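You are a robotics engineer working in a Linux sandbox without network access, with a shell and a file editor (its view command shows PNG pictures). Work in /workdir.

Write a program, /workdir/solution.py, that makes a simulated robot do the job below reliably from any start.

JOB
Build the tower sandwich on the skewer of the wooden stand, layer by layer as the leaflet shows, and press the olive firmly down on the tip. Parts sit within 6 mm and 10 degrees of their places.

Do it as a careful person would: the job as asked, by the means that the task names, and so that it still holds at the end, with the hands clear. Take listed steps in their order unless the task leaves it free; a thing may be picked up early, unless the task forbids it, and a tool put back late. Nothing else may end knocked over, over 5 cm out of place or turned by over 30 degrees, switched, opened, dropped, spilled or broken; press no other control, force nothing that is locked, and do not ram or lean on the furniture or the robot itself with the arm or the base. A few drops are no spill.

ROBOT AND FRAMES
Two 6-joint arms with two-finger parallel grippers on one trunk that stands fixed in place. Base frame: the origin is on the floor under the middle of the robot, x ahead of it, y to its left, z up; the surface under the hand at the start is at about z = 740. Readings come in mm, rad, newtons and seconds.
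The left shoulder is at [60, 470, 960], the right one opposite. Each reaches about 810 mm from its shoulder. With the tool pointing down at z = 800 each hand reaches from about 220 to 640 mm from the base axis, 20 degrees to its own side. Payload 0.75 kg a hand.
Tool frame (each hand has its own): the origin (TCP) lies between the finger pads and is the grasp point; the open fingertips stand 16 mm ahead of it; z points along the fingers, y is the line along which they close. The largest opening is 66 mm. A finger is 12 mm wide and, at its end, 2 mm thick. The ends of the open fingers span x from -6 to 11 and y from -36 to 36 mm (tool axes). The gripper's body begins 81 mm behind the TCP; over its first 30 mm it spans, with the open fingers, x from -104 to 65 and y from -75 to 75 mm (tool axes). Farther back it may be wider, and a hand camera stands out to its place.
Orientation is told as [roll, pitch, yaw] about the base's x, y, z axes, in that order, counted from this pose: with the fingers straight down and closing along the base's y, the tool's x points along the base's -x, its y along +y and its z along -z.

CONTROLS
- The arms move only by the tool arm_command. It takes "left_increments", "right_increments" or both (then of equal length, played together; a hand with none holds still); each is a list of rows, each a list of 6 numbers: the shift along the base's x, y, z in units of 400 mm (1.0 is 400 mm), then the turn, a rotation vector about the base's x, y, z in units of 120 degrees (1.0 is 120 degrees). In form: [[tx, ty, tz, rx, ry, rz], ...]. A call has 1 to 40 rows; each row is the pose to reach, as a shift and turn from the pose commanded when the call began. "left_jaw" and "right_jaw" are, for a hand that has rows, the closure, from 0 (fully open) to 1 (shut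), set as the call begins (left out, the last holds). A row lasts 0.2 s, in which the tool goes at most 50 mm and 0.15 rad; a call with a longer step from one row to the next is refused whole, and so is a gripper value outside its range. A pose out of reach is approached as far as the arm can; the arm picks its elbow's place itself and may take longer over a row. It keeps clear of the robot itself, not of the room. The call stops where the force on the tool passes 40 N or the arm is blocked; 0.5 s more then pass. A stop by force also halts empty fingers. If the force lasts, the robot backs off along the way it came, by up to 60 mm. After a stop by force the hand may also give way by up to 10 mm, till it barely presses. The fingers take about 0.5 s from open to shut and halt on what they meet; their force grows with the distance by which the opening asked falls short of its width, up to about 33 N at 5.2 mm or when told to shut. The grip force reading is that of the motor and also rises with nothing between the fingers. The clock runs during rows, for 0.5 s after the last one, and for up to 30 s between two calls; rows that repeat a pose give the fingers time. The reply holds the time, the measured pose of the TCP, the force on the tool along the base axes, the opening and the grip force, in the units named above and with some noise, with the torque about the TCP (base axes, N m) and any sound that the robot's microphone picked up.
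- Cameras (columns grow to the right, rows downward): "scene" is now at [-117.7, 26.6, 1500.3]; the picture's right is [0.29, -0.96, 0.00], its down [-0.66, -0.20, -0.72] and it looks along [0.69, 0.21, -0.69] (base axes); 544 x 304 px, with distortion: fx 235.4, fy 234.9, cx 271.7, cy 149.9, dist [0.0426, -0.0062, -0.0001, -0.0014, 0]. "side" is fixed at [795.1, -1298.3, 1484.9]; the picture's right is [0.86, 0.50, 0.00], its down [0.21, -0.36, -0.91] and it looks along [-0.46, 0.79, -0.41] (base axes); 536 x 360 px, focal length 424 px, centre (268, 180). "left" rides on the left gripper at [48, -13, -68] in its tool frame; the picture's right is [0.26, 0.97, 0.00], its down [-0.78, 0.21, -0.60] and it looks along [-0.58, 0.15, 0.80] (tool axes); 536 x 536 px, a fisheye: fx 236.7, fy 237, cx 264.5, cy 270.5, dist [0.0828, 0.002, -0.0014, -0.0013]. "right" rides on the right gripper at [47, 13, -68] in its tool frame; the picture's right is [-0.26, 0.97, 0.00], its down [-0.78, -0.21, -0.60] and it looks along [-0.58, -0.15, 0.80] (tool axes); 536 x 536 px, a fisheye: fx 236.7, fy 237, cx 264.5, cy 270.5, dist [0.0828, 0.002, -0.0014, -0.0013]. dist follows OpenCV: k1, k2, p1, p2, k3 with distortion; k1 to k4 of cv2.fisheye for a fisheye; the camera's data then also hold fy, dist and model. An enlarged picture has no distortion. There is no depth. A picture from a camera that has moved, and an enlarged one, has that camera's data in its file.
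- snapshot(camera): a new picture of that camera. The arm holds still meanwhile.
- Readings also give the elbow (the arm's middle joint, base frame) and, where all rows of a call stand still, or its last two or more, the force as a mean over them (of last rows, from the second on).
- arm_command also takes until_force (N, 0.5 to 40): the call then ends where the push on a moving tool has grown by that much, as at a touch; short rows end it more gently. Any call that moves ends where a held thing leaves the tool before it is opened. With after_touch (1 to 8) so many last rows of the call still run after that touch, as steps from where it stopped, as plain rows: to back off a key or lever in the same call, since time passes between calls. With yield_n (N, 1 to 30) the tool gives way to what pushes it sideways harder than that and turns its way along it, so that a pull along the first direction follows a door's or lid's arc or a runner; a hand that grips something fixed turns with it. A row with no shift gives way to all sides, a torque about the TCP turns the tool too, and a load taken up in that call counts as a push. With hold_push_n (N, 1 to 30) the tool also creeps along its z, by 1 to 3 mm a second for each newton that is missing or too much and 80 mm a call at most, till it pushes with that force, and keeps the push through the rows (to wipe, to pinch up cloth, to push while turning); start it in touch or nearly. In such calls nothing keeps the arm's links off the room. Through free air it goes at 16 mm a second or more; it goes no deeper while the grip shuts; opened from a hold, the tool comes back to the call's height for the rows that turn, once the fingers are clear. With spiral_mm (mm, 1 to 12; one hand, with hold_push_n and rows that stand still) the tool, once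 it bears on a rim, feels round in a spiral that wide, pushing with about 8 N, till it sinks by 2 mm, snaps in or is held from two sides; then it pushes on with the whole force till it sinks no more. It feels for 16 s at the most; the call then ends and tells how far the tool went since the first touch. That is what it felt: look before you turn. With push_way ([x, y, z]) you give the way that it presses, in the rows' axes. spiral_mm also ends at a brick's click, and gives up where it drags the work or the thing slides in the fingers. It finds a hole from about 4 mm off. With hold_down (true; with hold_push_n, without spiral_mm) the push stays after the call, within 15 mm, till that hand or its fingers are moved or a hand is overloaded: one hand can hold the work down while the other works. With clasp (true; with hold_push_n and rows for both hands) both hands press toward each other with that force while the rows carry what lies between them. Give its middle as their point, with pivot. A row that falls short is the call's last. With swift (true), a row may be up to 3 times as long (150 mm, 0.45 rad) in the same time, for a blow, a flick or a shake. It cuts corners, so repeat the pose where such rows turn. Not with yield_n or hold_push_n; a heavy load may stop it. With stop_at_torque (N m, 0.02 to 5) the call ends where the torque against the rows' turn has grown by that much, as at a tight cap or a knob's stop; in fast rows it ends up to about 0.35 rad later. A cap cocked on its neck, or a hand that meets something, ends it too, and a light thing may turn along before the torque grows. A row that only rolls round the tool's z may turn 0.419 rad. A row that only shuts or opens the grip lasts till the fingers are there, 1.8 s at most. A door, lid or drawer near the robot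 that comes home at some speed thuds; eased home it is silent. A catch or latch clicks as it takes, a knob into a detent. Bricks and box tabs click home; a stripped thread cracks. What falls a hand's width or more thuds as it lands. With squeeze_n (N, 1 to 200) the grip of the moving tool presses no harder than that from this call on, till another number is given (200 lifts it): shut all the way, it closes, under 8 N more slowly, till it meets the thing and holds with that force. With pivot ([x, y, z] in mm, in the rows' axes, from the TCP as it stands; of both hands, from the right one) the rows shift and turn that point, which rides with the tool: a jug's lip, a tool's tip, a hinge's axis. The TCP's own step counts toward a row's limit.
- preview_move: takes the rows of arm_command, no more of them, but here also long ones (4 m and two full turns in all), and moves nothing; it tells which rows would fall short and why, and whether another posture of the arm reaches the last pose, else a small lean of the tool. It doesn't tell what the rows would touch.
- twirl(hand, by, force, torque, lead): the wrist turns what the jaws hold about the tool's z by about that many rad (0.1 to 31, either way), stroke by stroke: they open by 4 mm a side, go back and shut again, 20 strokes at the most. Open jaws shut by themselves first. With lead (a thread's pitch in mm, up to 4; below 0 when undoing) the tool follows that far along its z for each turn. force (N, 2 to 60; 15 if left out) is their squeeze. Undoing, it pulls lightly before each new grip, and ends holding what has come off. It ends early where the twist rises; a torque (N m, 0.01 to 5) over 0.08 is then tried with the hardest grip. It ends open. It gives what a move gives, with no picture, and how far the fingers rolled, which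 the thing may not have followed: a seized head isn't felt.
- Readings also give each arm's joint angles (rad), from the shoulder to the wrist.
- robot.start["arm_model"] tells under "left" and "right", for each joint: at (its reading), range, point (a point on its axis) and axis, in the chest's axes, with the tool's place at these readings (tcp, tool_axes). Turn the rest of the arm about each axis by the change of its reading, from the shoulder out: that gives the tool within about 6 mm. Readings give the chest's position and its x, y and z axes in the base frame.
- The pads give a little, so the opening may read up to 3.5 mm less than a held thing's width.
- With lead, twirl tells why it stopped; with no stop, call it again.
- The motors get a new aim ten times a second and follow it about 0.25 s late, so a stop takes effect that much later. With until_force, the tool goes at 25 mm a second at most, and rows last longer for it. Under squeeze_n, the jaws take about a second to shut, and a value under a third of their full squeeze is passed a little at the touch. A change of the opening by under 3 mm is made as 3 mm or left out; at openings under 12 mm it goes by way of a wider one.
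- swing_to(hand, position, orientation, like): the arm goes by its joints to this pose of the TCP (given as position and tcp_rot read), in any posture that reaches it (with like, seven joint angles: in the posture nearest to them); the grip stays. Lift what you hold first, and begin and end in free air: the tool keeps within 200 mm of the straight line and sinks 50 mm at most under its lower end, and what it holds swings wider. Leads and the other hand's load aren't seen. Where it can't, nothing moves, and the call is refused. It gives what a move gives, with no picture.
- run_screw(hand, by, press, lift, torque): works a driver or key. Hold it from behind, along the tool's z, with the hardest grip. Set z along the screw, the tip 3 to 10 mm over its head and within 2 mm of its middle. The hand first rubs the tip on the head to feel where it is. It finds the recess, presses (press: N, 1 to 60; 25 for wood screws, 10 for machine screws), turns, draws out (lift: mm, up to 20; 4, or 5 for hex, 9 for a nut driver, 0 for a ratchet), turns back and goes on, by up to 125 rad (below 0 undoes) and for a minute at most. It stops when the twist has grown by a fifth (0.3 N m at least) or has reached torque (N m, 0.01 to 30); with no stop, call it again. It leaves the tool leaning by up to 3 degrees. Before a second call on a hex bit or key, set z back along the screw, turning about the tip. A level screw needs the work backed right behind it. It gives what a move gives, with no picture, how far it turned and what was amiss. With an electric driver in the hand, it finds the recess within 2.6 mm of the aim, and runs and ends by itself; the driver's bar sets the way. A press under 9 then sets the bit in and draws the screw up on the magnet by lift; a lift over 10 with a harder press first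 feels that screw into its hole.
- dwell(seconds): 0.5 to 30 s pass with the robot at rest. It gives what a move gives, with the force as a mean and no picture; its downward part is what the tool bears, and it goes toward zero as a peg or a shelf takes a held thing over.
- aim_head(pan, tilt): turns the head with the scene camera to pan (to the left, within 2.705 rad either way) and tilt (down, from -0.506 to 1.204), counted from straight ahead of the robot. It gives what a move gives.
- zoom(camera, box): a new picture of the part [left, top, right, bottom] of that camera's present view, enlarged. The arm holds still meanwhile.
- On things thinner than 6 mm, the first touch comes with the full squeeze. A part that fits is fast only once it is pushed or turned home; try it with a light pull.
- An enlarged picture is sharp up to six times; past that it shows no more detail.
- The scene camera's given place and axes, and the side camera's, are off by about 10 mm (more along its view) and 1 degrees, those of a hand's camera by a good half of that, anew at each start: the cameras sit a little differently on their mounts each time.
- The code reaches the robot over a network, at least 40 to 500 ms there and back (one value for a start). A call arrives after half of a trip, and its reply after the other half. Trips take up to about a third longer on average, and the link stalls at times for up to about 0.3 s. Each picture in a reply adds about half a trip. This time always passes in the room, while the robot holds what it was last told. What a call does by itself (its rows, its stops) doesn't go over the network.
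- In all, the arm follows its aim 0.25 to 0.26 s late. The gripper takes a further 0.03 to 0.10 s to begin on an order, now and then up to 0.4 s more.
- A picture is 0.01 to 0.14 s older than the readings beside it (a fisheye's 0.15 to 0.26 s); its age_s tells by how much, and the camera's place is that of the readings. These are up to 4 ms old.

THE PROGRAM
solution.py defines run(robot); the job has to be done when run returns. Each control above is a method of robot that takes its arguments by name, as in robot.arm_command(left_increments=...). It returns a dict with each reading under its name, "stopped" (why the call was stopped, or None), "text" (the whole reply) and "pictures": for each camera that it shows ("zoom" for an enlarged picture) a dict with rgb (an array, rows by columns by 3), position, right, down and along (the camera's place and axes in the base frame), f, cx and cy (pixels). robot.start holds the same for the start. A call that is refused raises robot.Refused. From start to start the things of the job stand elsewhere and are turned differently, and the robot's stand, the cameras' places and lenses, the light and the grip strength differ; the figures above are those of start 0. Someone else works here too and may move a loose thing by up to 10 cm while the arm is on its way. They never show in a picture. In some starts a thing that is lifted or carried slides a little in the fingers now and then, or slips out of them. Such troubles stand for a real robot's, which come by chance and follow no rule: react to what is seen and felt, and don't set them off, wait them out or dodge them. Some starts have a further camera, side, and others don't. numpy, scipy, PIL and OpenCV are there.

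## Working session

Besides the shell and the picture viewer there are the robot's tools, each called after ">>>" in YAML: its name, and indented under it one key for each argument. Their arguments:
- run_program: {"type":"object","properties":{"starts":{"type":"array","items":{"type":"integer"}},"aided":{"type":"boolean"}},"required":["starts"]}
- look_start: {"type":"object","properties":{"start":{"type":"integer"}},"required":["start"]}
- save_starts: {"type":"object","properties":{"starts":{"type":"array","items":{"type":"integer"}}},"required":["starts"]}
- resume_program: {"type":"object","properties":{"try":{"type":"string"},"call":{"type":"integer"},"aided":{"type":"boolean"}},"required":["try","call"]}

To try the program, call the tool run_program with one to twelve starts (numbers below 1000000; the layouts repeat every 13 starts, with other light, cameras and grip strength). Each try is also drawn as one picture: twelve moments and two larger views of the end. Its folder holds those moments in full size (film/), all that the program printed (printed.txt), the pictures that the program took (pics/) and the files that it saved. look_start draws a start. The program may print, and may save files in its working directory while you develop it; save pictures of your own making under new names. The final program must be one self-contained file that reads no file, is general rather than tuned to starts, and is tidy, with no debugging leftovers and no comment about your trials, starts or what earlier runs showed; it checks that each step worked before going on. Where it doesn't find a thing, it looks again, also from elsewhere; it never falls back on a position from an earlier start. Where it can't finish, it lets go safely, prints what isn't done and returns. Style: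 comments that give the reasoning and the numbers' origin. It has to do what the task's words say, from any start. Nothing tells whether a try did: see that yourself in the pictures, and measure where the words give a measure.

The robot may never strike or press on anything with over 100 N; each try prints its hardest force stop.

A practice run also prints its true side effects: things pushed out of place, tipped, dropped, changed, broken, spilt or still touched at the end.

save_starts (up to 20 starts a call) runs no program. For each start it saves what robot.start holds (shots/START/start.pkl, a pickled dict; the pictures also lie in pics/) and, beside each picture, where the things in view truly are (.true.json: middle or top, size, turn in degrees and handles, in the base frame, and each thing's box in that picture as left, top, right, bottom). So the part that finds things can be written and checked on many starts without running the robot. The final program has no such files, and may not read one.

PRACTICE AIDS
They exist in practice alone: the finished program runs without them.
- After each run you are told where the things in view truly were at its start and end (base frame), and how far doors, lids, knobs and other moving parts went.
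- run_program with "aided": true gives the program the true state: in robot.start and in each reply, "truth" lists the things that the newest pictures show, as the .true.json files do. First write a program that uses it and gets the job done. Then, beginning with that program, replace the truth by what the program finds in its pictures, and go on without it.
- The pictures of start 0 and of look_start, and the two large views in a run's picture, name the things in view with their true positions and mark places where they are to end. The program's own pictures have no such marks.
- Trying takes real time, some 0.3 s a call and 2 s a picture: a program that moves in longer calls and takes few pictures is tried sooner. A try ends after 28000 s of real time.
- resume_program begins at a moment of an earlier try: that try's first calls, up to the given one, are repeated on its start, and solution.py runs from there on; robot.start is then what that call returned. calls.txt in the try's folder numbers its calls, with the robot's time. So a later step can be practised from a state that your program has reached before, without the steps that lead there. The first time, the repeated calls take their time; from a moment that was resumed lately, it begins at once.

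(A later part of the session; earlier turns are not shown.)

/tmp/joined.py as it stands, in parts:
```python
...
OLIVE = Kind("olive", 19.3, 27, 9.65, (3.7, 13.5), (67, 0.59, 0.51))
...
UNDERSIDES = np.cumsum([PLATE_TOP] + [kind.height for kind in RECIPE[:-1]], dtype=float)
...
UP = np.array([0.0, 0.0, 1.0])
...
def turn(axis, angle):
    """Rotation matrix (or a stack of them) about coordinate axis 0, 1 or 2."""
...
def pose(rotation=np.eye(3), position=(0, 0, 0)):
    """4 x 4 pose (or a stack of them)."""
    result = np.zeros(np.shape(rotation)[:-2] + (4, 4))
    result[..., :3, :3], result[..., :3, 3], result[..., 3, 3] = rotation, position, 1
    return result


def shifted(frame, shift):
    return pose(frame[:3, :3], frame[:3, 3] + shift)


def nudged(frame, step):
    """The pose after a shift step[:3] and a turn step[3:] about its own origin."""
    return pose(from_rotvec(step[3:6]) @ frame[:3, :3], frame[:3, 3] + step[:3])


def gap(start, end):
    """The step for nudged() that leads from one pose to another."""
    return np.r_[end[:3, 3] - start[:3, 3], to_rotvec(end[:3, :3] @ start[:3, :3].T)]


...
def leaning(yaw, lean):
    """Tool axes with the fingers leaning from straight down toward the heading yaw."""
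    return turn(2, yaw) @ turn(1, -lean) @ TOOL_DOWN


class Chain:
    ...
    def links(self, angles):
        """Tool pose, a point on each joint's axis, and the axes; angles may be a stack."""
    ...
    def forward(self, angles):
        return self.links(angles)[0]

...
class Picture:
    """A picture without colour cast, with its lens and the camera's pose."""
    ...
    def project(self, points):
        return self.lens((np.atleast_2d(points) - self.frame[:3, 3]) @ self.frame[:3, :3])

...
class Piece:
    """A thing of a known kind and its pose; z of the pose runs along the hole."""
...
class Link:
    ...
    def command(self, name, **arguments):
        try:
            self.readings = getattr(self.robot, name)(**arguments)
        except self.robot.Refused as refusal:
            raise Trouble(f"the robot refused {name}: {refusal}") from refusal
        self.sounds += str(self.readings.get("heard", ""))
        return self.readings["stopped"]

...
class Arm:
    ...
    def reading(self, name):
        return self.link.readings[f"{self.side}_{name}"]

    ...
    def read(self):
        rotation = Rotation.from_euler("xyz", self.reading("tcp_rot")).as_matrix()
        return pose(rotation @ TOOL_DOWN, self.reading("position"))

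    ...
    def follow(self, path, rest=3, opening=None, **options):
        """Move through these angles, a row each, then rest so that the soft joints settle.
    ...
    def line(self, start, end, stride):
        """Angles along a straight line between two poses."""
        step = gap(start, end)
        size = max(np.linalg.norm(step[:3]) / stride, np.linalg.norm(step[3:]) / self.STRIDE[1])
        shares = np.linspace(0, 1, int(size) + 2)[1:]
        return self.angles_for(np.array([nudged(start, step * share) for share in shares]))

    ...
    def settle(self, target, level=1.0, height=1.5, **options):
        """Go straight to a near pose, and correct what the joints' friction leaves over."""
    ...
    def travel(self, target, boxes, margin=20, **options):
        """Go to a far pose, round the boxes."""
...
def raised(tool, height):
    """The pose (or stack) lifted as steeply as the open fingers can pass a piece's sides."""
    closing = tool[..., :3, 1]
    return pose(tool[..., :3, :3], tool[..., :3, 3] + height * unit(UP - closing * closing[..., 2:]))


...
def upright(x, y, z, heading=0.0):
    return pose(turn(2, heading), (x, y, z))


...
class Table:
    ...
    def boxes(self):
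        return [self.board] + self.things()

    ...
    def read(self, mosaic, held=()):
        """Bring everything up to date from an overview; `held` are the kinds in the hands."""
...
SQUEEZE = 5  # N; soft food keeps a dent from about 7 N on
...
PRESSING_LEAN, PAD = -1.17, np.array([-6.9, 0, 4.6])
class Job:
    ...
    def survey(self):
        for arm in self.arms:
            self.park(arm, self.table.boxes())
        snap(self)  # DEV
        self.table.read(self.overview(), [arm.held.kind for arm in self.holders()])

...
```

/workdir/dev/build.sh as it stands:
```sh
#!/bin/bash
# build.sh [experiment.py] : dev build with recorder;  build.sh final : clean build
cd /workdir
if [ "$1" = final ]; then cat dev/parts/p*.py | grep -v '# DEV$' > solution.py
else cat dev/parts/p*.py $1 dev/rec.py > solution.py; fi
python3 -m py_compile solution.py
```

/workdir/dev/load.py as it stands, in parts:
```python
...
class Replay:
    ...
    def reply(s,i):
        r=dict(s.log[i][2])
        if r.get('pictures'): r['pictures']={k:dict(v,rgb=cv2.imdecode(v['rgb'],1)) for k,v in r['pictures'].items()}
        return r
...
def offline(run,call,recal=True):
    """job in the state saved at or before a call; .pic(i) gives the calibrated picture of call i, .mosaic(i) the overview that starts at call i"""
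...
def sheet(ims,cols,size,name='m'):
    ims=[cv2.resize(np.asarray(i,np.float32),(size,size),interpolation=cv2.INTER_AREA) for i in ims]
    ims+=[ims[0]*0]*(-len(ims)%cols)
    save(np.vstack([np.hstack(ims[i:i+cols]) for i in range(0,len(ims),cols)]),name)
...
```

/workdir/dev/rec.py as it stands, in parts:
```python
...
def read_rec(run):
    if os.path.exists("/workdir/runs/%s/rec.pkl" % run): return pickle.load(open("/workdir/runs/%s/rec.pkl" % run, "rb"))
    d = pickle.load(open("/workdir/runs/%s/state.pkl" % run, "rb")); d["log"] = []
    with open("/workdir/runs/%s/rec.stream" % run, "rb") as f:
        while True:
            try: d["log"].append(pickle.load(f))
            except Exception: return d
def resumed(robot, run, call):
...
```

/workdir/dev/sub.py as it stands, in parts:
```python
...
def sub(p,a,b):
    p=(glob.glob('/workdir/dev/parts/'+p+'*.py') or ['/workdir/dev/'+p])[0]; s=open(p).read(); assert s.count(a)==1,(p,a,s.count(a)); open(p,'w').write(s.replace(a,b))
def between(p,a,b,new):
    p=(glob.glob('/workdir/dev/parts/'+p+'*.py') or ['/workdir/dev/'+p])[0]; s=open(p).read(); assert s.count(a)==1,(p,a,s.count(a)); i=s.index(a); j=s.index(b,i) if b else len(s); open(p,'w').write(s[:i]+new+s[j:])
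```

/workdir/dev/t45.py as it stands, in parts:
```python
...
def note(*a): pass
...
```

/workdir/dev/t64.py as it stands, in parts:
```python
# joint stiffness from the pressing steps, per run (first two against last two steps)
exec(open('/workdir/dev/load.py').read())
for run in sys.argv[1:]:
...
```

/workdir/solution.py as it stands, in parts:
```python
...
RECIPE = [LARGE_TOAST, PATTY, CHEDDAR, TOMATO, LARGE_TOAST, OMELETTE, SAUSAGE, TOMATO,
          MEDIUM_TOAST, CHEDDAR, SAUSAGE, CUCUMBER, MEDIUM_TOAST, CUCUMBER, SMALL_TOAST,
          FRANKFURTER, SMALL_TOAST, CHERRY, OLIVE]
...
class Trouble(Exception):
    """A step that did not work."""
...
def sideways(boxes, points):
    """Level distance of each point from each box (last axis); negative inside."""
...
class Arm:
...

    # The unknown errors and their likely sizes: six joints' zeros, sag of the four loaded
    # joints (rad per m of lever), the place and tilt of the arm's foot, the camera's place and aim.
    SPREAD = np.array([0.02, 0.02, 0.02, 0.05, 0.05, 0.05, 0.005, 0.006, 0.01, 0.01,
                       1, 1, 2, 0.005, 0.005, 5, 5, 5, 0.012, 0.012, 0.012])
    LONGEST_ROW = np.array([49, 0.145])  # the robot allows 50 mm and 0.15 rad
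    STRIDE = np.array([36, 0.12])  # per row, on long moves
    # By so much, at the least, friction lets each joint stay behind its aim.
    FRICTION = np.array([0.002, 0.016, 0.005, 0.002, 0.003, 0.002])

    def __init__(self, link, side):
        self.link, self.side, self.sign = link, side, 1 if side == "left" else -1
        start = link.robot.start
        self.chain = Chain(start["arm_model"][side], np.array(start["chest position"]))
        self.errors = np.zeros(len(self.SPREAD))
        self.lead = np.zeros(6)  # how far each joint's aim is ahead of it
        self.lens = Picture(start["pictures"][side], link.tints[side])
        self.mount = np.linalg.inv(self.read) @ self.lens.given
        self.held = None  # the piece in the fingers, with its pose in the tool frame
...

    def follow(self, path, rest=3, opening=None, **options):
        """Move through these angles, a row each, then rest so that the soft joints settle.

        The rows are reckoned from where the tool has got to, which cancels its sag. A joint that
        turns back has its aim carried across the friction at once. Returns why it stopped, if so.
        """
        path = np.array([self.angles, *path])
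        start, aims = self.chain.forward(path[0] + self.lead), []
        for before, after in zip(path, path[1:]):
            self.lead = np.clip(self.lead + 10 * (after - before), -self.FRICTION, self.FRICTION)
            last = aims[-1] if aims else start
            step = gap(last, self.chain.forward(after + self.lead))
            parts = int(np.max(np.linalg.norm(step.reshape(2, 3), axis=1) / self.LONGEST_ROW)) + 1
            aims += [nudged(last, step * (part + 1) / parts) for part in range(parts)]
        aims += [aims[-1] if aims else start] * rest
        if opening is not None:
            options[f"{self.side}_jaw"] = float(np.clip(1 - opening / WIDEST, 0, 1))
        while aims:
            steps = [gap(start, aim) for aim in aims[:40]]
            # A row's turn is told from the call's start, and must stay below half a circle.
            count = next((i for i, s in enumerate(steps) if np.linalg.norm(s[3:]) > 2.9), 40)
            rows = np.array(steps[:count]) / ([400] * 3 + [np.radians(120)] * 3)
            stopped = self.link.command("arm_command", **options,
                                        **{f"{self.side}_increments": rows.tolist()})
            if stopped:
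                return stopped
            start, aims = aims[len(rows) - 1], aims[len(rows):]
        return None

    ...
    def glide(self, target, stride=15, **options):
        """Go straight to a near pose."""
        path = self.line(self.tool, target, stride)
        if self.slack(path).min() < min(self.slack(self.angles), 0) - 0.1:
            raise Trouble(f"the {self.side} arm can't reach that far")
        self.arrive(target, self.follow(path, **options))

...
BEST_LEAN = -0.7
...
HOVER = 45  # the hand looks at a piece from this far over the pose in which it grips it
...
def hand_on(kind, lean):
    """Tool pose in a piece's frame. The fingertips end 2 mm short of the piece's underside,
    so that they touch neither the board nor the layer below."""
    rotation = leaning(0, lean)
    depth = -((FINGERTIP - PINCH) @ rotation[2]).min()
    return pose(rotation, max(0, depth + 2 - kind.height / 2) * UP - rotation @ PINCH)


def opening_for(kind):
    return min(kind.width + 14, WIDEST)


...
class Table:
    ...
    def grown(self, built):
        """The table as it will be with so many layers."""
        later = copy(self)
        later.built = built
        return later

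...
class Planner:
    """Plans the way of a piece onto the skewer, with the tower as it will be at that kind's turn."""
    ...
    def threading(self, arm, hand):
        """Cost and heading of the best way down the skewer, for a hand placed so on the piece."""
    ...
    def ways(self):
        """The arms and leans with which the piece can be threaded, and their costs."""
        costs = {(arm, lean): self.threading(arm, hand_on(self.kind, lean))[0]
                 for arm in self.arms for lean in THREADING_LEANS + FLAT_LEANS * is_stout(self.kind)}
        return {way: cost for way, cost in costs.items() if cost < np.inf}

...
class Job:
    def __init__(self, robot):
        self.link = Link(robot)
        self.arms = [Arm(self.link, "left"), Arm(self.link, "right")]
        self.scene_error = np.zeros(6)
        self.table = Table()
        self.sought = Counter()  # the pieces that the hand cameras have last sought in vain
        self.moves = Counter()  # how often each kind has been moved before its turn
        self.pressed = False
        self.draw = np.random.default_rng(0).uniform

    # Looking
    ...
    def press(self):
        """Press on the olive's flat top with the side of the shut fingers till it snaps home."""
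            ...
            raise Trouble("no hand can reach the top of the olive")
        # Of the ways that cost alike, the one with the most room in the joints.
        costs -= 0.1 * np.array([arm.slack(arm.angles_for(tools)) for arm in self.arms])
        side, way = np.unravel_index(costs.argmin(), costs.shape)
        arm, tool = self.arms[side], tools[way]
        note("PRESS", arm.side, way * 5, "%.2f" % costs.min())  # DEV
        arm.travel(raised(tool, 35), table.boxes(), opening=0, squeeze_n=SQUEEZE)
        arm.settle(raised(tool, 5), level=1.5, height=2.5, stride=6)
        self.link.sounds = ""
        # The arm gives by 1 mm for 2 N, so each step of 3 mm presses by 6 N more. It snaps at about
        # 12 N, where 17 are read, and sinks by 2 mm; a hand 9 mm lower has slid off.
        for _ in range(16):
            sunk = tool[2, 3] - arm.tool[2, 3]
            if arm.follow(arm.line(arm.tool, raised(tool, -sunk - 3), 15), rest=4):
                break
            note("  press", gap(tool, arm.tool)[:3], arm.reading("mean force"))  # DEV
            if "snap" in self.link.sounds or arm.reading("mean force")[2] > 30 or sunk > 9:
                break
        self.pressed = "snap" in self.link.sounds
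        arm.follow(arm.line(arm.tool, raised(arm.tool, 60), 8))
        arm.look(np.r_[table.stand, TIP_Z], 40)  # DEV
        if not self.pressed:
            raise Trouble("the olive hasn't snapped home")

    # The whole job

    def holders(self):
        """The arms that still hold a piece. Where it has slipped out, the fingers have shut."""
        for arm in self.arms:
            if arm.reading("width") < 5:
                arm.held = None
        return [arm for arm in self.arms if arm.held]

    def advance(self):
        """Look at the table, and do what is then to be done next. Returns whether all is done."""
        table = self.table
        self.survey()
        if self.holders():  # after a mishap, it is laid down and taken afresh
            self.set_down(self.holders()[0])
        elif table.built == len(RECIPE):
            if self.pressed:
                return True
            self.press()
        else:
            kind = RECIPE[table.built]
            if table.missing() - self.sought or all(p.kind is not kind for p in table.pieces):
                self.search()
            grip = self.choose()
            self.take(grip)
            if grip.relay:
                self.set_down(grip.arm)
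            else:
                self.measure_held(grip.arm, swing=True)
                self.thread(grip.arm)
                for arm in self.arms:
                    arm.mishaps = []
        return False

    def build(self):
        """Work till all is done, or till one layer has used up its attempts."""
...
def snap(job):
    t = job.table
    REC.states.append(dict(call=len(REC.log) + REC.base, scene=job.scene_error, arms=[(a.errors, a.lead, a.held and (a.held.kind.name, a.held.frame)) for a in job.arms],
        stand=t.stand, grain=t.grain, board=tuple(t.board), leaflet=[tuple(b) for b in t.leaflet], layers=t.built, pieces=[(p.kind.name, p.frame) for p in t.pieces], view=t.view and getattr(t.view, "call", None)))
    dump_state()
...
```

```bash
cd /workdir; cat runs/031_start316/log.txt
```

```text
 756 start [ 0.74 -0.33  3.33  0.31 -0.13  0.1 ] [6.4, -3.1, 1.8]
 757   press [-0.23 -0.    0.91  0.46 -0.12  0.14] [3.69, -1.84, 1.91] [-0.    0.43 -5.05]
 758   press [-1.18  0.56 -1.15  0.57 -0.11 -0.11] [5.12, -4.09, 4.12] [-0.02  0.44 -5.03]
 759   press [-1.32  0.63 -1.43  0.44 -0.2  -0.14] [6.14, -3.34, 6.57] [-0.03  0.45 -5.02]
 760   press [-1.18  0.77 -1.64  0.7   0.25  0.09] [-2.86, 1.4, 6.9] [-0.04  0.45 -5.01]
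 761   press [-1.07  0.67 -1.64  0.68 -0.1  -0.04] [-7.16, 2.32, 7.69] [-0.04  0.45 -5.01]
 762   press [-1.06  0.69 -1.84  0.71 -0.43 -0.23] [-1.54, -0.22, 12.88] [-0.04  0.45 -5.01]
 763   [heard: snap]
 763   press [-1.12  0.75 -2.74  1.03 -0.1  -0.09] [-5.29, 0.26, 11.56] [-0.04  0.45 -5.01]
 772   grown? 1.00 0.4 [68.13  0.62  0.45]
 772 table 19 [439.33  49.06] 89.7 0 []
```

```bash
cd /workdir; cp -r dev/parts dev/parts_c8; cat > dev/exp_push.py <<'EOF'


STIFF = np.array([200, 250, 380, 55, 80, 20])
def push(arm, newtons):
    tool, joints, axes = arm.chain.links(arm.angles)
    torques = np.sum(axes * np.cross(tool[:3, 3] - joints, -newtons * UP), axis=1) / 1000
    step = gap(tool, arm.chain.forward(arm.angles + torques / STIFF))
    n = int(abs(newtons) / 3) + 3
    rows = np.minimum(np.arange(1, n + 5) / n, 1)[:, None] * step / ([400] * 3 + [np.radians(120)] * 3)
    return arm.link.command("arm_command", **{f"{arm.side}_increments": rows.tolist()})

def go(job, side, way):
    table = job.table
    axes = leaning(np.radians(way), PRESSING_LEAN)
    tool = pose(axes, np.r_[table.stand, UNDERSIDES[-1] + OLIVE.height] - axes @ PAD)
    arm = job.arms[side]
    arm.travel(raised(tool, 35), table.boxes(), opening=0, squeeze_n=SQUEEZE)
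    arm.settle(raised(tool, 5), level=1.5, height=2.5, stride=6)
    show(arm, tool, "start")
    return arm, tool

def show(arm, tool, what):
    note(what, gap(tool, arm.tool) * [1, 1, 1, 57, 57, 57], arm.reading("mean force"))

def run(robot):
    job = resumed(robot, "030_start316", 754)
    table = job.table; table.built = 19
    arm, tool = go(job, 0, 85)
    pushed = 0
    while gap(tool, arm.tool)[2] > -1.1 and pushed < 10:
        push(arm, 2); pushed += 2; show(arm, tool, "  touch")
    arm.follow(arm.line(arm.tool, shifted(arm.tool, [3, 3, -1]), 1)); show(arm, tool, "  drag")
    push(arm, -pushed); show(arm, tool, "  off")
    arm.follow(arm.line(arm.tool, raised(arm.tool, 60), 8))
    job.survey()
    arm, tool = go(job, 1, 200)
    pushed = 0
    while pushed < 40 and "snap" not in job.link.sounds and arm.reading("mean force")[2] < 20 and gap(tool, arm.tool)[2] > -9:
        push(arm, 2.5); pushed += 2.5; show(arm, tool, "  press")
    touch = arm.tool
    for aside in turn(2, np.arange(7) * 6 * np.pi / 7)[:, :, 0] * 3.5:
        if "snap" in job.link.sounds: break
        arm.follow(arm.line(arm.tool, shifted(touch, aside), 0.7)); show(arm, tool, "  rub")
    push(arm, -pushed); show(arm, tool, "  off")
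    arm.follow(arm.line(arm.tool, raised(arm.tool, 60), 8))
    job.survey()
EOF
dev/build.sh dev/exp_push.py
```

```text
(no output)
```

>>> resume_program:
  try: "030_start316"
  call: 754

```text
start 316: the program ran to its end; ended at 1302 s after 35 calls; force stops 0; side effects: none; picture: runs/032_start316/film.png
truly, at the start (base frame, mm): wooden skewer stand middle [438.0, 41.0, 874.0], turned -91.0 degrees; large toast square middle [677.0, 368.0, 746.0], turned -16.0 degrees; chicken patty middle [568.0, 125.0, 758.0], turned -171.0 degrees; cheddar square middle [291.0, -118.0, 756.0], turned -23.0 degrees; tomato round middle [608.0, -321.0, 754.0], turned 58.0 degrees; large toast square middle [546.0, 339.0, 758.0], turned -113.0 degrees; omelette square middle [468.0, 204.0, 757.0], turned 125.0 degrees; sausage round middle [474.0, -231.0, 757.0], turned -141.0 degrees; tomato round middle [543.0, -211.0, 756.0], turned -92.0 degrees; medium toast square middle [358.0, 284.0, 758.0], turned 104.0 degrees; cheddar square middle [508.0, -113.0, 756.0], turned 87.0 degrees; sausage round middle [430.0, -363.0, 757.0], turned 164.0 degrees; cucumber round middle [357.0, -358.0, 756.0], turned -108.0 degrees; medium toast square middle [345.0, 414.0, 758.0], turned -12.0 degrees; cucumber round middle [383.0, -280.0, 756.0], turned -64.0 degrees; small toast square middle [297.0, 94.0, 758.0], turned -158.0 degrees
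truly, at the end (base frame, mm): wooden skewer stand middle [438.0, 41.0, 874.0], turned -91.0 degrees; large toast square middle [439.0, 42.0, 821.0], turned -2.0 degrees; chicken patty middle [438.0, 43.0, 791.0], turned -111.0 degrees; cheddar square middle [437.0, 42.0, 802.0], turned -91.0 degrees; tomato round middle [439.0, 41.0, 811.0], turned 83.0 degrees; large toast square middle [439.0, 42.0, 778.0], turned 179.0 degrees; omelette square middle [438.0, 43.0, 833.0], turned 88.0 degrees; sausage round middle [438.0, 40.0, 883.0], turned -80.0 degrees; tomato round middle [439.0, 41.0, 853.0], turned -169.0 degrees; medium toast square middle [437.0, 41.0, 863.0], turned 179.0 degrees; cheddar square middle [437.0, 41.0, 874.0], turned 180.0 degrees; sausage round middle [438.0, 40.0, 843.0], turned -138.0 degrees; cucumber round middle [437.0, 42.0, 893.0], turned 165.0 degrees; medium toast square middle [439.0, 41.0, 904.0], turned 179.0 degrees; cucumber round middle [438.0, 41.0, 914.0], turned -15.0 degrees; small toast square middle [438.0, 41.0, 953.0], turned -91.0 degrees
real 67 s {'arm_command': 58, 'snapshot': 1, 'zoom': 5} cpu 4 MB 426
```

```bash
cd /workdir; cat runs/032_start316/log.txt; cat > dev/t65.py <<'EOF'
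# olive in all overviews of a resumed run
exec(open('/workdir/dev/load.py').read())
import re
ims=[]
base=offline('030_start316',750)
for run in sys.argv[1:]:
    d=read_rec(run)
    for i,(n,kw,r) in enumerate(d['log']):
        if n=='snapshot' and kw['camera']=='scene':
            best=None
            for k in range(i+1,i+7):
                v=d['log'][k][2]['pictures']['zoom']; P=Picture(dict(v,rgb=cv2.imdecode(v['rgb'],1)),base.link.tints['scene']); P.frame=nudged(P.given,base.scene_error)
                px=P.project([(*base.table.stand,992)])[0]; m=np.minimum(px,P.size-px).min()
                if best is None or m>best[0]: best=(m,P,px)
            _,P,px=best
            im=cv2.resize(cv2.getRectSubPix(P.rgb,(80,80),tuple(map(float,px))),(200,200),interpolation=cv2.INTER_CUBIC)
            px2=P.project(Piece(OLIVE,upright(*base.table.stand,UNDERSIDES[-1]+13.5)).surface)
            cv2.polylines(im,[cv2.convexHull(np.int32(((px2-px)*2.5+100)*8))],True,(255,0,0),1,cv2.LINE_AA,3)
            cv2.putText(im,run[:3]+' '+str(i),(2,14),0,0.5,(0,0,255),2); ims.append(im)
sheet(ims,min(len(ims),6),200)
EOF
python3 dev/t65.py 031_start316 032_start316
```

```text
 756 start [ 0.78 -0.8   6.96 -0.1  -0.41 -0.07] [2.9, -0.91, 4.88]
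 757   touch [-0.46 -0.46  3.25 -0.12 -0.25 -0.25] [3.89, -1.12, 4.95]
 758   touch [-1.21  0.34 -0.57  0.35 -0.01 -0.21] [0.28, -0.71, 3.98]
 759   touch [-1.23  0.16 -1.47  0.35  0.07 -0.31] [-0.51, -0.19, 5.89]
 760   drag [-0.19  1.61 -1.02  0.37  0.02 -0.6 ] [-14.35, 5.16, 2.11]
 761   off [ 2.52  2.91  1.91 -0.08  0.02 -0.48] [-7.98, 4.43, -0.47]
 770   grown? 1.00 0.7 [67.64  0.62  0.44]
 770 table 19 [439.37  49.  ] 89.7 0 []
 773 start [ 0.52  1.28  5.13  0.26 -0.07  0.4 ] [1.01, 2.72, 4.75]
 774   press [ 0.12  1.03 -0.26 -0.07  0.18  0.32] [-3.39, -9.06, 2.25]
 775   press [ 0.11  1.11 -0.51  0.04  0.06  0.3 ] [-1.48, -5.59, 5.21]
 776   press [ 0.11  1.32 -0.78  0.09  0.2   0.28] [0.33, 1.76, 8.82]
 777   press [ 0.31  1.02 -0.77 -0.42  0.06  0.51] [0.03, -0.23, 11.55]
 778   [heard: snap]
 778   press [ 0.3   0.91 -1.66 -0.07  0.3   0.42] [0.64, -2.5, 11.41]
 779   off [ 0.59  1.21 -1.55 -0.32  0.17  0.65] [0.47, -1.73, 1.04]
 789   grown? 1.00 0.6 [67.99  0.62  0.45]
 789 table 19 [439.32  48.95] 89.7 0 []
```

```bash
cd /workdir; python3 - <<'EOF'
s=open('dev/exp_push.py').read()
s=s.replace("""    arm.follow(arm.line(arm.tool, shifted(arm.tool, [3, 3, -1]), 1)); show(arm, tool, "  drag")
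""","""    push(arm, 3); pushed += 3; show(arm, tool, "  touch")
    for _ in range(2):
        arm.follow(arm.line(arm.tool, shifted(arm.tool, [2, 2, -2]), 1)); show(arm, tool, "  drag")
""")
open('dev/exp_push.py','w').write(s)
EOF
dev/build.sh dev/exp_push.py
```

```text
(no output)
```

>>> resume_program:
  try: "030_start316"
  call: 754

```text
start 316: the program ran to its end; ended at 1321 s after 45 calls; force stops 0; side effects: none; picture: runs/033_start316/film.png
truly, at the start (base frame, mm): wooden skewer stand middle [438.0, 41.0, 874.0], turned -91.0 degrees; large toast square middle [677.0, 368.0, 746.0], turned -16.0 degrees; chicken patty middle [568.0, 125.0, 758.0], turned -171.0 degrees; cheddar square middle [291.0, -118.0, 756.0], turned -23.0 degrees; tomato round middle [608.0, -321.0, 754.0], turned 58.0 degrees; large toast square middle [546.0, 339.0, 758.0], turned -113.0 degrees; omelette square middle [468.0, 204.0, 757.0], turned 125.0 degrees; sausage round middle [474.0, -231.0, 757.0], turned -141.0 degrees; tomato round middle [543.0, -211.0, 756.0], turned -92.0 degrees; medium toast square middle [358.0, 284.0, 758.0], turned 104.0 degrees; cheddar square middle [508.0, -113.0, 756.0], turned 87.0 degrees; sausage round middle [430.0, -363.0, 757.0], turned 164.0 degrees; cucumber round middle [357.0, -358.0, 756.0], turned -108.0 degrees; medium toast square middle [345.0, 414.0, 758.0], turned -12.0 degrees; cucumber round middle [383.0, -280.0, 756.0], turned -64.0 degrees; small toast square middle [297.0, 94.0, 758.0], turned -158.0 degrees
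truly, at the end (base frame, mm): wooden skewer stand middle [438.0, 41.0, 874.0], turned -91.0 degrees; large toast square middle [439.0, 42.0, 821.0], turned -2.0 degrees; chicken patty middle [438.0, 43.0, 791.0], turned -111.0 degrees; cheddar square middle [437.0, 42.0, 802.0], turned -91.0 degrees; tomato round middle [439.0, 41.0, 811.0], turned 83.0 degrees; large toast square middle [439.0, 42.0, 778.0], turned 179.0 degrees; omelette square middle [438.0, 43.0, 833.0], turned 88.0 degrees; sausage round middle [438.0, 40.0, 883.0], turned -80.0 degrees; tomato round middle [439.0, 41.0, 853.0], turned -169.0 degrees; medium toast square middle [437.0, 42.0, 863.0], turned 179.0 degrees; cheddar square middle [437.0, 41.0, 874.0], turned 180.0 degrees; sausage round middle [438.0, 40.0, 843.0], turned -138.0 degrees; cucumber round middle [437.0, 42.0, 893.0], turned 165.0 degrees; medium toast square middle [439.0, 41.0, 904.0], turned 179.0 degrees; cucumber round middle [438.0, 41.0, 914.0], turned -15.0 degrees; small toast square middle [438.0, 41.0, 953.0], turned -91.0 degrees
real 88 s {'arm_command': 78, 'snapshot': 1, 'zoom': 6} cpu 4 MB 425
```

```bash
cd /workdir; cat runs/033_start316/log.txt; python3 dev/t65.py 031_start316 032_start316 033_start316
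```

```text
 756 start [ 0.7  -0.83  5.7  -0.21 -0.1   0.09] [3.9, -1.2, 4.65]
 757   touch [ 0.26 -0.61  4.15 -0.1  -0.05  0.15] [2.56, -1.78, 5.01]
 758   touch [-0.7   0.3   0.22  0.24  0.12 -0.06] [3.16, -1.55, 4.84]
 759   touch [-0.63  0.32 -1.25  0.35  0.12 -0.07] [-0.02, 0.13, 6.02]
 760   touch [-0.51  0.34 -1.55  0.49  0.61  0.17] [-4.03, 1.78, 7.89]
 761   drag [-0.13  0.98 -1.5   0.27  0.39 -0.41] [-12.33, 4.11, 6.32]
 762   drag [ 0.37  1.2  -1.63  0.21  0.33 -0.6 ] [-13.3, 4.16, 6.86]
 763   off [ 4.32  4.46 -0.13 -0.2   0.11 -0.32] [-7.79, 4.45, 0.02]
 772   grown? 1.00 0.6 [68.44  0.62  0.44]
 772 table 19 [439.39  49.03] 89.7 0 []
 778 start [-0.24  0.47  2.92 -0.26  0.18  0.14] [0.18, 2.09, -6.18]
 779   press [ 0.15  0.87  4.89  0.48  0.05 -0.05] [4.8, 12.24, -1.18]
 780   press [-0.35  0.68  4.24  0.42  0.32 -0.06] [2.75, 5.15, -1.33]
 781   press [-0.96  0.18  2.91  0.59  0.82 -0.08] [2.14, 5.06, 0.54]
 782   press [-1.24  0.1   2.06  0.63  1.14 -0.22] [1.65, 3.55, 1.39]
 783   press [-1.84 -0.62 -0.05  0.55  1.41 -0.29] [2.6, 7.87, 4.55]
 784   press [-1.84 -0.73 -0.18  0.55  1.36 -0.34] [1.33, 5.68, 6.0]
 785   press [-1.66 -0.64 -0.28  0.63  1.33 -0.19] [3.23, 9.57, 9.07]
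 786   press [-1.54 -1.05 -0.44  0.83  1.25 -0.45] [5.07, 12.6, 12.31]
 787   press [-1.93 -1.44 -0.81  0.58  1.38 -0.47] [1.39, 1.49, 11.69]
 788   [heard: snap]
 788   press [-2.03 -1.32 -1.34  0.66  1.7  -0.45] [0.14, 0.1, 13.33]
 789   off [-0.87 -1.19  1.96 -0.01  0.26  0.24] [1.04, 1.91, -6.06]
 799   grown? 1.00 0.5 [68.43  0.62  0.46]
 799 table 19 [439.37  48.96] 89.7 0 []
```

View /workdir/dev/out/m.png

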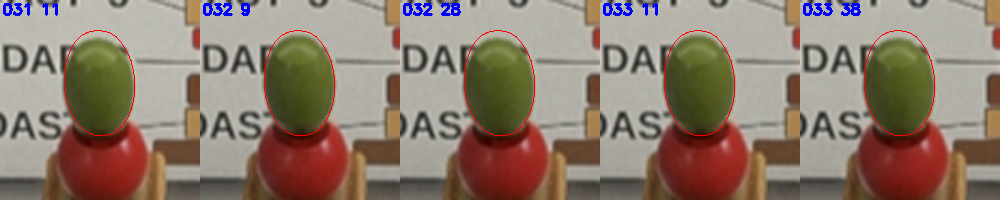

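```bash
cd /workdir; python3 - <<'EOF'
s=open('dev/exp_push.py').read()
a=s.index("    arm, tool = go(job, 0, 85)"); b=s.index("    arm, tool = go(job, 1, 200)")
s=s[:a]+s[b:]
s=s.replace('"030_start316", 754','"030_start316", 782')
open('dev/exp_push2.py','w').write(s)
EOF
dev/build.sh dev/exp_push2.py
```

```text
(no output)
```

>>> resume_program:
  try: "030_start316"
  call: 782

```text
start 316: the program ran to its end; ended at 1354 s after 34 calls; force stops 0; side effects: none; picture: runs/034_start316/film.png
truly, at the start (base frame, mm): wooden skewer stand middle [438.0, 41.0, 874.0], turned -91.0 degrees; large toast square middle [677.0, 368.0, 746.0], turned -16.0 degrees; chicken patty middle [568.0, 125.0, 758.0], turned -171.0 degrees; cheddar square middle [291.0, -118.0, 756.0], turned -23.0 degrees; tomato round middle [608.0, -321.0, 754.0], turned 58.0 degrees; large toast square middle [546.0, 339.0, 758.0], turned -113.0 degrees; omelette square middle [468.0, 204.0, 757.0], turned 125.0 degrees; sausage round middle [474.0, -231.0, 757.0], turned -141.0 degrees; tomato round middle [543.0, -211.0, 756.0], turned -92.0 degrees; medium toast square middle [358.0, 284.0, 758.0], turned 104.0 degrees; cheddar square middle [508.0, -113.0, 756.0], turned 87.0 degrees; sausage round middle [430.0, -363.0, 757.0], turned 164.0 degrees; cucumber round middle [357.0, -358.0, 756.0], turned -108.0 degrees; medium toast square middle [345.0, 414.0, 758.0], turned -12.0 degrees; cucumber round middle [383.0, -280.0, 756.0], turned -64.0 degrees; small toast square middle [297.0, 94.0, 758.0], turned -158.0 degrees
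truly, at the end (base frame, mm): wooden skewer stand middle [438.0, 41.0, 874.0], turned -91.0 degrees; large toast square middle [439.0, 42.0, 821.0], turned -2.0 degrees; chicken patty middle [438.0, 43.0, 791.0], turned -111.0 degrees; cheddar square middle [437.0, 42.0, 802.0], turned -91.0 degrees; tomato round middle [439.0, 42.0, 811.0], turned 83.0 degrees; large toast square middle [439.0, 42.0, 778.0], turned 179.0 degrees; omelette square middle [438.0, 43.0, 833.0], turned 88.0 degrees; sausage round middle [438.0, 40.0, 883.0], turned -80.0 degrees; tomato round middle [439.0, 41.0, 853.0], turned -169.0 degrees; medium toast square middle [437.0, 42.0, 863.0], turned 179.0 degrees; cheddar square middle [437.0, 42.0, 874.0], turned 180.0 degrees; sausage round middle [438.0, 40.0, 843.0], turned -138.0 degrees; cucumber round middle [437.0, 42.0, 893.0], turned 165.0 degrees; medium toast square middle [439.0, 41.0, 904.0], turned 179.0 degrees; cucumber round middle [438.0, 42.0, 914.0], turned -15.0 degrees; small toast square middle [438.0, 41.0, 953.0], turned -91.0 degrees
real 112 s {'arm_command': 107, 'snapshot': 1, 'zoom': 2} cpu 3 MB 425
```

```bash
cd /workdir; cat runs/034_start316/log.txt; python3 dev/t65.py 034_start316
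```

```text
 786 start [ 0.49  0.1   3.85 -0.11 -0.16  0.19] [5.43, 11.33, -0.33]
 787   press [-0.66 -0.99 -1.75 -0.36  0.12  0.37] [5.37, 10.89, -0.72]
 788   press [-1.15 -1.08 -2.02 -0.33  0.32  0.29] [3.29, 5.9, 0.21]
 789   press [-1.65 -1.17 -2.46 -0.34  0.61  0.27] [0.05, -1.16, 1.59]
 790   press [-1.84 -1.27 -2.48 -0.12  0.67  0.11] [5.03, 11.3, 6.17]
 791   press [-2.15 -1.28 -2.48 -0.12  0.67  0.17] [1.82, 3.26, 6.25]
 792   press [-2.65 -1.17 -2.65 -0.25  0.79  0.24] [0.74, 2.01, 8.39]
 793   press [-3.07 -1.38 -2.81 -0.    1.02  0.29] [3.67, 9.7, 12.03]
 794   press [-3.36 -1.7  -2.9   0.18  0.88  0.09] [1.64, 2.63, 13.82]
 795   press [-3.86 -1.96 -2.79  0.28  1.34  0.04] [-1.2, -3.93, 14.06]
 796   press [-3.85 -1.95 -2.75  0.14  1.39  0.12] [-1.52, -3.96, 16.36]
 797   press [-3.75 -1.95 -2.75  0.28  1.45  0.03] [-2.52, -6.99, 17.58]
 798   press [-3.65 -1.94 -2.8   0.69  1.74 -0.13] [0.75, 4.07, 23.44]
 799   rub [-0.38  0.5  -2.59  0.74  1.61  0.28] [-9.34, -15.54, 25.46]
 800   rub [-4.01 -2.23 -2.88  0.57  1.59 -0.49] [6.58, 11.05, 22.59]
 801   rub [-4.17 -3.26 -3.12  0.52  1.74  0.13] [4.93, 14.07, 23.0]
 802   rub [-2.49 -0.46 -2.9   0.56  1.96 -0.45] [-7.62, -18.55, 23.02]
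 803   rub [-4.45 -4.07 -2.88  1.2   1.87 -0.41] [6.36, 14.45, 24.11]
 804   rub [-2.12  0.01 -2.66  0.15  1.48 -0.11] [-8.85, -17.01, 23.31]
 805   rub [-4.59 -3.7  -3.06  0.93  1.75  0.1 ] [8.15, 13.33, 24.17]
 806   off [-6.2  -6.8  -2.03 -0.34  0.61  0.65] [3.36, 6.58, -4.8]
 816   grown? 0.96 0.0 [68.28  0.6   0.51]
 816 table 19 [439.41  49.18] 89.7 0 []
```

```bash
cd /workdir; cat dev/parts/p7_grips.py dev/parts/p9_plan.py; cat dev/sub.py
```

```text
# ---------------------------------------------------------------- choosing a grip

PINCH = np.array([2.7, 0, 10])  # the point between the pads at which a piece's middle is held
FINGERTIP = np.array([[-2.2, 0, 15.7], [7.7, 0, 15.7]])  # the corners of a finger's end
# A lean is the angle between the fingers and a piece's hole; below zero, the hand camera is on the
# upper side. At -0.7 rad it looks down the hole and passes the skewer by 10 mm, while the block on
# the hand's back is still 19 mm over the board.
BEST_LEAN = -0.7
THREADING_LEANS = (BEST_LEAN, -0.75, -0.66, -0.55, -0.35, -0.87)
FLAT_LEANS = (-1.0, -1.17)  # for the stout pieces at the top, which may be lying on their sides
# At the end of the arm's reach, only a narrow range of leans and headings will do.
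CARRYING_LEANS = (-0.7, -0.55, -0.8, -0.3, 0, 0.3, 0.6, 0.7, 0.76, 0.82, 0.9, 1.0, 1.17)
HOVER = 45  # the hand looks at a piece from this far over the pose in which it grips it

# A way to grip: `frame` is the piece's pose, turned about its hole to face the hand. On a relay
# the piece is only moved to a better spot. From a cost of 100 on, it can't be done.
Grip = namedtuple("Grip", "cost piece arm lean frame relay", defaults=[None] * 4 + [False])
NO_GRIP = Grip(100)


def hand_on(kind, lean):
    """Tool pose in a piece's frame. The fingertips end 2 mm short of the piece's underside,
    so that they touch neither the board nor the layer below."""
    rotation = leaning(0, lean)
    depth = -((FINGERTIP - PINCH) @ rotation[2]).min()
    return pose(rotation, max(0, depth + 2 - kind.height / 2) * UP - rotation @ PINCH)


def opening_for(kind):
    return min(kind.width + 14, WIDEST)


def raised(tool, height):
    """The pose (or stack) lifted as steeply as the open fingers can pass a piece's sides."""
    closing = tool[..., :3, 1]
    return pose(tool[..., :3, :3], tool[..., :3, 3] + height * unit(UP - closing * closing[..., 2:]))


def path_costs(arm, paths, ground, things, opening):
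    """Cost of each of some paths (poses along the second axis); infinite if it can't be run.

    The fingertips are meant to come near the `ground`, but should keep off the `things`.
    """
    angles = arm.angles_for(paths)
    slack = arm.slack(angles).min(axis=1)
    costs = np.where(slack > 0, 2 * np.maximum(1 - slack / 0.3, 0) ** 2, np.inf)
    for mishap in arm.mishaps:  # from another side, glare and background are different
        near = np.linalg.norm(paths[..., :3, 3] - mishap[:3, 3], axis=-1) < 60
        alike = np.linalg.norm(paths[..., :3, :3] - mishap[:3, :3], axis=(-2, -1)) < 0.8
        costs += 2 * np.any(near & alike, axis=1)
    usable = np.flatnonzero(slack > 0)
    if len(usable):
        room = arm.clearance(things, angles[usable], opening, table=False).min(axis=1)
        free = (room > 2) & (arm.clearance(ground + BODY, angles[usable], opening).min(axis=1) > 1.2)
        costs[usable] += np.where(free, 5 * np.maximum(1 - room / 12, 0) ** 2, np.inf)
    return costs


def reach_costs(arm, kind, tools, ground, things):
    """Cost of coming down to each of some tool poses with the fingers open."""
    paths = np.stack([raised(tools, height) for height in (0, 12, 27, HOVER)], axis=1)
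    return path_costs(arm, paths, ground, things, opening_for(kind))


def grips_on(arm, piece, lean, table, relay=False):
    """The ways in which an arm can grip a piece where it lies."""
    if is_square(piece.kind):  # by two sides; closing, the jaws turn it by what they are askew
        turns = [(side * np.pi / 2 + skew, 60 * skew ** 2)
                 for side in range(4) for skew in (0, -0.1, 0.1, -0.2, 0.2, -0.3, 0.3)]
    else:
        turns = [(heading, 0) for heading in np.radians(np.arange(0, 360, 4))]
    ends = [(piece.frame, 0)]
    if piece.tilt > 1 and piece.kind is not OLIVE:  # on its side, either end may come up
        ends.append((piece.frame @ pose(turn(0, np.pi)), 0))
    if piece.tilt > 1 and is_stout(piece.kind) and relay:  # at worst, it is moved as it lies
        ends.append((pose(position=piece.middle), 10))
    frames = np.array([end @ pose(turn(2, heading)) for end, _ in ends for heading, _ in turns])
    handicaps = np.array([first + second for _, first in ends for _, second in turns])
    # With the jaws closing aslant, one finger would push the piece along the board.
    handicaps = handicaps + 10 * frames[:, 2, 1] ** 2
    things = table.things(piece)
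    beneath = [box for box in things if box.top < piece.surface[:, 2].max() - 3
               and clearance([box], piece.surface, 0, table=False) < 4]
    costs = handicaps + 4 * abs(lean - BEST_LEAN) + reach_costs(
        arm, piece.kind, frames @ hand_on(piece.kind, lean), [table.board] + beneath,
        [box for box in things if box not in beneath])
    return [Grip(cost, piece, arm, lean, frame, relay)
            for cost, frame in zip(costs, frames) if cost < np.inf]


# ---------------------------------------------------------------- planning

# Setting a piece down and taking it again is worth a skew of 0.2 rad or a gap of only 2 mm.
DETOUR = 6


def cheapest(entries):
    return min(entries, key=lambda entry: entry.cost, default=NO_GRIP)


def sighting_shift(arm, heading):
    """With the piece so far aside, the hand camera sees the tip past it and the fingers."""
    return turn(2, heading) @ np.array([60, 45 * arm.sign, 0])


def carrying_grips(arms, piece, table):
    """For each arm and lean, the best grip with which a piece can be moved."""
    leans = CARRYING_LEANS + FLAT_LEANS * is_stout(piece.kind)
    return (cheapest(grips_on(arm, piece, lean, table, relay=True)) for lean in leans for arm in arms)


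def hemmed_in(arms, table):
    """The pieces that the growing tower would make much harder to grip, or impossible."""
    for piece in table.pieces:
        later = table.grown(max(n for n, kind in enumerate(RECIPE) if kind is piece.kind))
        later.pieces = []
        if all(grip.cost > DETOUR for grip in carrying_grips(arms, piece, later)):
            now, then = (cheapest(carrying_grips(arms, piece, t)).cost for t in (table, later))
            if then > now + 3:
                yield piece


class Planner:
    """Plans the way of a piece onto the skewer, with the tower as it will be at that kind's turn."""

    def __init__(self, arms, table, kind):
        self.arms, self.kind, self.now = arms, kind, table
        self.table = table.grown(RECIPE.index(kind, table.built))

    def release_level(self, hand):
        """Height of the piece's middle when it is let go. The layers turn at the lightest touch, and
        the hand's height is only good to 4 mm, so piece and fingertips stay that far over them.
        The olive needs all the hold that the tip can give it."""
        fingertips, spare = place(hand, FINGERTIP)[:, 2].min(), 1 if self.kind is OLIVE else 4
        return UNDERSIDES[self.table.built] + spare + max(self.kind.height / 2, 2 - fingertips)

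    def threading(self, arm, hand):
        """Cost and heading of the best way down the skewer, for a hand placed so on the piece."""
        table, kind = self.table, self.kind
        headings = np.radians(np.arange(-180, 180, 2.0))
        if is_square(kind):  # the leaflet shows the squares' sides in line
            askew = (headings - table.grain + np.pi / 4) % (np.pi / 2) - np.pi / 4
            in_line = np.abs(askew) < 0.07  # 4 of the 10 degrees that are allowed
            headings, handicaps = headings[in_line], (askew[in_line] / 0.03) ** 2
        else:
            headings, handicaps = headings[::2], 0
        levels = np.linspace(TIP_Z + 22 + kind.height / 2, self.release_level(hand), 10)
        paths = pose(turn(2, headings[:, None] + 0 * levels), np.c_[[table.stand] * 10, levels]) @ hand
        aside = pose(paths[:, 0, :3, :3], paths[:, 0, :3, 3] + sighting_shift(arm, headings))
        paths = np.concatenate([aside[:, None], paths, paths[:, -1:] @ pose(position=-45 * UP)], axis=1)
        costs = handicaps + path_costs(arm, paths, [table.board] + table.tower(),
                                       table.loose() + [post(*table.stand, 2.5, TIP_Z)], opening_for(kind))
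        return costs.min(), headings[np.argmin(costs)]

    @cached_property
    def ways(self):
        """The arms and leans with which the piece can be threaded, and their costs."""
        costs = {(arm, lean): self.threading(arm, hand_on(self.kind, lean))[0]
                 for arm in self.arms for lean in THREADING_LEANS + FLAT_LEANS * is_stout(self.kind)}
        return {way: cost for way, cost in costs.items() if cost < np.inf}

    def staging(self, arm, hand, without=None):
        """Cost and pose of the best free spot on the board on which this hand can set the piece
        down level, and from which it can then be threaded."""
        kind, board, things = self.kind, self.table.board, self.table.things(without)
        ranked = sorted(self.ways, key=lambda way: -self.ways[way] - 4 * abs(way[1] - BEST_LEAN))
        takers = dict(ranked)  # each arm with its best lean
        spots = np.stack(np.meshgrid(np.arange(-board.half_x, board.half_x, 25) + board.x,
                                     np.arange(-300, 500, 25), [BOARD_Z + kind.height / 2]), -1).reshape(-1, 3)
        room = np.minimum(sideways(things, spots).min(axis=1), -sideways([board], spots)[:, 0] + 10)
        room -= 0.7 * kind.width
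        headings = np.arange(36) * np.pi / 18
        # A square can be taken again by any of its sides, a round piece anyhow.
        alike = 9 if is_square(kind) else 1
        best = (np.inf, None)
        near = np.linalg.norm(spots[:, :2] - [400, self.table.stand[1]], axis=1)
        for index in [i for i in np.argsort(near - 6 * np.minimum(room, 25)) if room[i] > 6][:60]:
            frames = pose(turn(2, headings), spots[index])
            costs = reach_costs(arm, kind, frames @ hand, [board], things)
            if costs.min() < best[0]:
                taking = np.min([reach_costs(taker, kind, frames @ hand_on(kind, lean), [board], things)
                                 for taker, lean in takers.items()] + [np.full(36, 100)], axis=0)
                costs += np.tile(taking.reshape(-1, alike).min(axis=0), 36 // alike)
                costs += max(25 - room[index], 0) / 10
                if costs.min() < best[0]:
                    best = (costs.min(), frames[np.argmin(costs)])
            if best[0] < 0.5:
                break
        return best

    def direct(self, pieces):
        """The best grip with which one of these pieces can be taken straight to the skewer."""
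        return cheapest(grip._replace(cost=grip.cost + cost) for (arm, lean), cost in self.ways.items()
                        for piece in pieces for grip in grips_on(arm, piece, lean, self.now))

    def relay(self, pieces, best=NO_GRIP):
        """The best grip with which one of them can be moved to a better spot, if it beats `best`."""
        grips = [grip for piece in pieces for grip in carrying_grips(self.arms, piece, self.now)]
        for grip in sorted(grips, key=lambda grip: grip.cost):
            if grip.cost + DETOUR < best.cost:
                cost = self.staging(grip.arm, hand_on(self.kind, grip.lean), grip.piece)[0]
                best = cheapest([best, grip._replace(cost=grip.cost + DETOUR + cost)])
        return best
import glob
def sub(p,a,b):
    p=(glob.glob('/workdir/dev/parts/'+p+'*.py') or ['/workdir/dev/'+p])[0]; s=open(p).read(); assert s.count(a)==1,(p,a,s.count(a)); open(p,'w').write(s.replace(a,b))
def between(p,a,b,new):
    p=(glob.glob('/workdir/dev/parts/'+p+'*.py') or ['/workdir/dev/'+p])[0]; s=open(p).read(); assert s.count(a)==1,(p,a,s.count(a)); i=s.index(a); j=s.index(b,i) if b else len(s); open(p,'w').write(s[:i]+new+s[j:])
```

```bash
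cd /workdir; cat > /tmp/e.py <<'EOF'
exec(open('/workdir/dev/sub.py').read())
sub('p4','''    FRICTION = np.array([0.002, 0.016, 0.005, 0.002, 0.003, 0.002])
''','''    FRICTION = np.array([0.002, 0.016, 0.005, 0.002, 0.003, 0.002])
    STIFFNESS = np.array([200, 250, 380, 55, 80, 20])  # N m per rad, after the force readings
''')
sub('p4','''    def follow(self, path, rest=3,''','''    def send(self, steps, **options):
        """One call with these steps from the commanded pose. Returns why it stopped, if so."""
        rows = np.array(steps) / ([400] * 3 + [np.radians(120)] * 3)
        return self.link.command("arm_command", **options, **{f"{self.side}_increments": rows.tolist()})

    def push(self, newtons):
        """Press down harder by this force, or less hard. Each joint's aim goes ahead by as much as
        the joint will give, so the tool doesn't creep sideways. In free air it sinks instead."""
        tool, joints, axes = self.chain.links(self.angles)
        torques = np.sum(axes * np.cross(tool[:3, 3] - joints, -newtons * UP), axis=1) / 1000
        step = gap(tool, self.chain.forward(self.angles + torques / self.STIFFNESS))
        shares = np.r_[np.linspace(0, 1, int(abs(newtons) / 3) + 4)[1:], [1] * 4]
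        return self.send(shares[:, None] * step)

    def follow(self, path, rest=3,''')
sub('p4','''            rows = np.array(steps[:count]) / ([400] * 3 + [np.radians(120)] * 3)
            stopped = self.link.command("arm_command", **options,
                                        **{f"{self.side}_increments": rows.tolist()})
            if stopped:
                return stopped
            start, aims = aims[len(rows) - 1], aims[len(rows):]
''','''            stopped = self.send(steps[:count], **options)
            if stopped:
                return stopped
            start, aims = aims[count - 1], aims[count:]
''')
sub('p4','''if np.linalg.norm(s[3:]) > 2.9), 40)''','''if np.linalg.norm(s[3:]) > 2.9), len(steps))''')
sub('pa','''        self.pressed = False
        self.draw = np.random.default_rng(0).uniform
''','''        self.jammed = False  # whether the olive has withstood a full press
        self.draw = np.random.default_rng(0).uniform

    @property
    def snapped(self):
        return "snap" in self.link.sounds
''')
between('pa','''        self.link.sounds = ""
''','''    # The whole job''','''        # It snaps at about 12 N, where up to 18 are read. A hand 9 mm lower has missed it.
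        pushed = 0
        while not (self.snapped or self.jammed) and pushed < 50 and gap(tool, arm.tool)[2] > -9:
            pushed += 2.5
            self.jammed = bool(arm.push(2.5)) or arm.reading("mean force")[2] > 25
            note("  press", gap(tool, arm.tool)[:3], arm.reading("force"))  # DEV
        arm.push(-pushed)
        arm.follow(arm.line(arm.tool, raised(arm.tool, 60), 8))
        if not self.snapped:
            raise Trouble("the olive hasn't snapped home")

    def take_off(self):
        """An olive that leans on the tip doesn't snap. Lift it off, to be put on afresh."""
        table, self.jammed = self.table, False
        planner = Planner(self.arms, table.grown(len(RECIPE) - 1), OLIVE)
        if not planner.ways:
            raise Trouble("no hand can reach the olive")
        arm, lean = min(planner.ways, key=lambda way: planner.ways[way] + abs(way[1] - BEST_LEAN))
        hand = hand_on(OLIVE, lean)
        heading = planner.threading(arm, hand)[1]
        tool = upright(*table.stand, UNDERSIDES[-1] + OLIVE.height / 2, heading) @ hand
        note("TAKE OFF", arm.side, lean, "%.0f" % np.degrees(heading))  # DEV
        arm.travel(raised(tool, HOVER), table.boxes(), opening=opening_for(OLIVE))
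        arm.glide(raised(tool, 22), rest=1)
        arm.settle(tool, level=1.5, stride=6)
        arm.follow([], rest=5, opening=0, squeeze_n=SQUEEZE)
        arm.held = Piece(OLIVE, np.linalg.inv(hand))
        arm.glide(raised(tool, HOVER), stride=4)

''')
sub('pa','''        elif table.built == len(RECIPE):
            if self.pressed:
                return True
            self.press()
        else:
''','''        elif table.built == len(RECIPE):
            if self.snapped:
                return True
            if self.jammed:
                self.take_off()
            else:
                self.press()
        else:
''')
EOF
python3 /tmp/e.py; cat > dev/exp_off.py <<'EOF'


def run(robot):
    job = resumed(robot, "030_start316", 782)
    job.table.built = 19
    job.prepare = lambda: None
    print(job.build())
EOF
dev/build.sh dev/exp_off.py; grep -n "pressed" solution.py
```

```text
1691:# it, 12 mm from the tip, with which the olive is pressed: shut, the fingers are 14 mm wide there.
```

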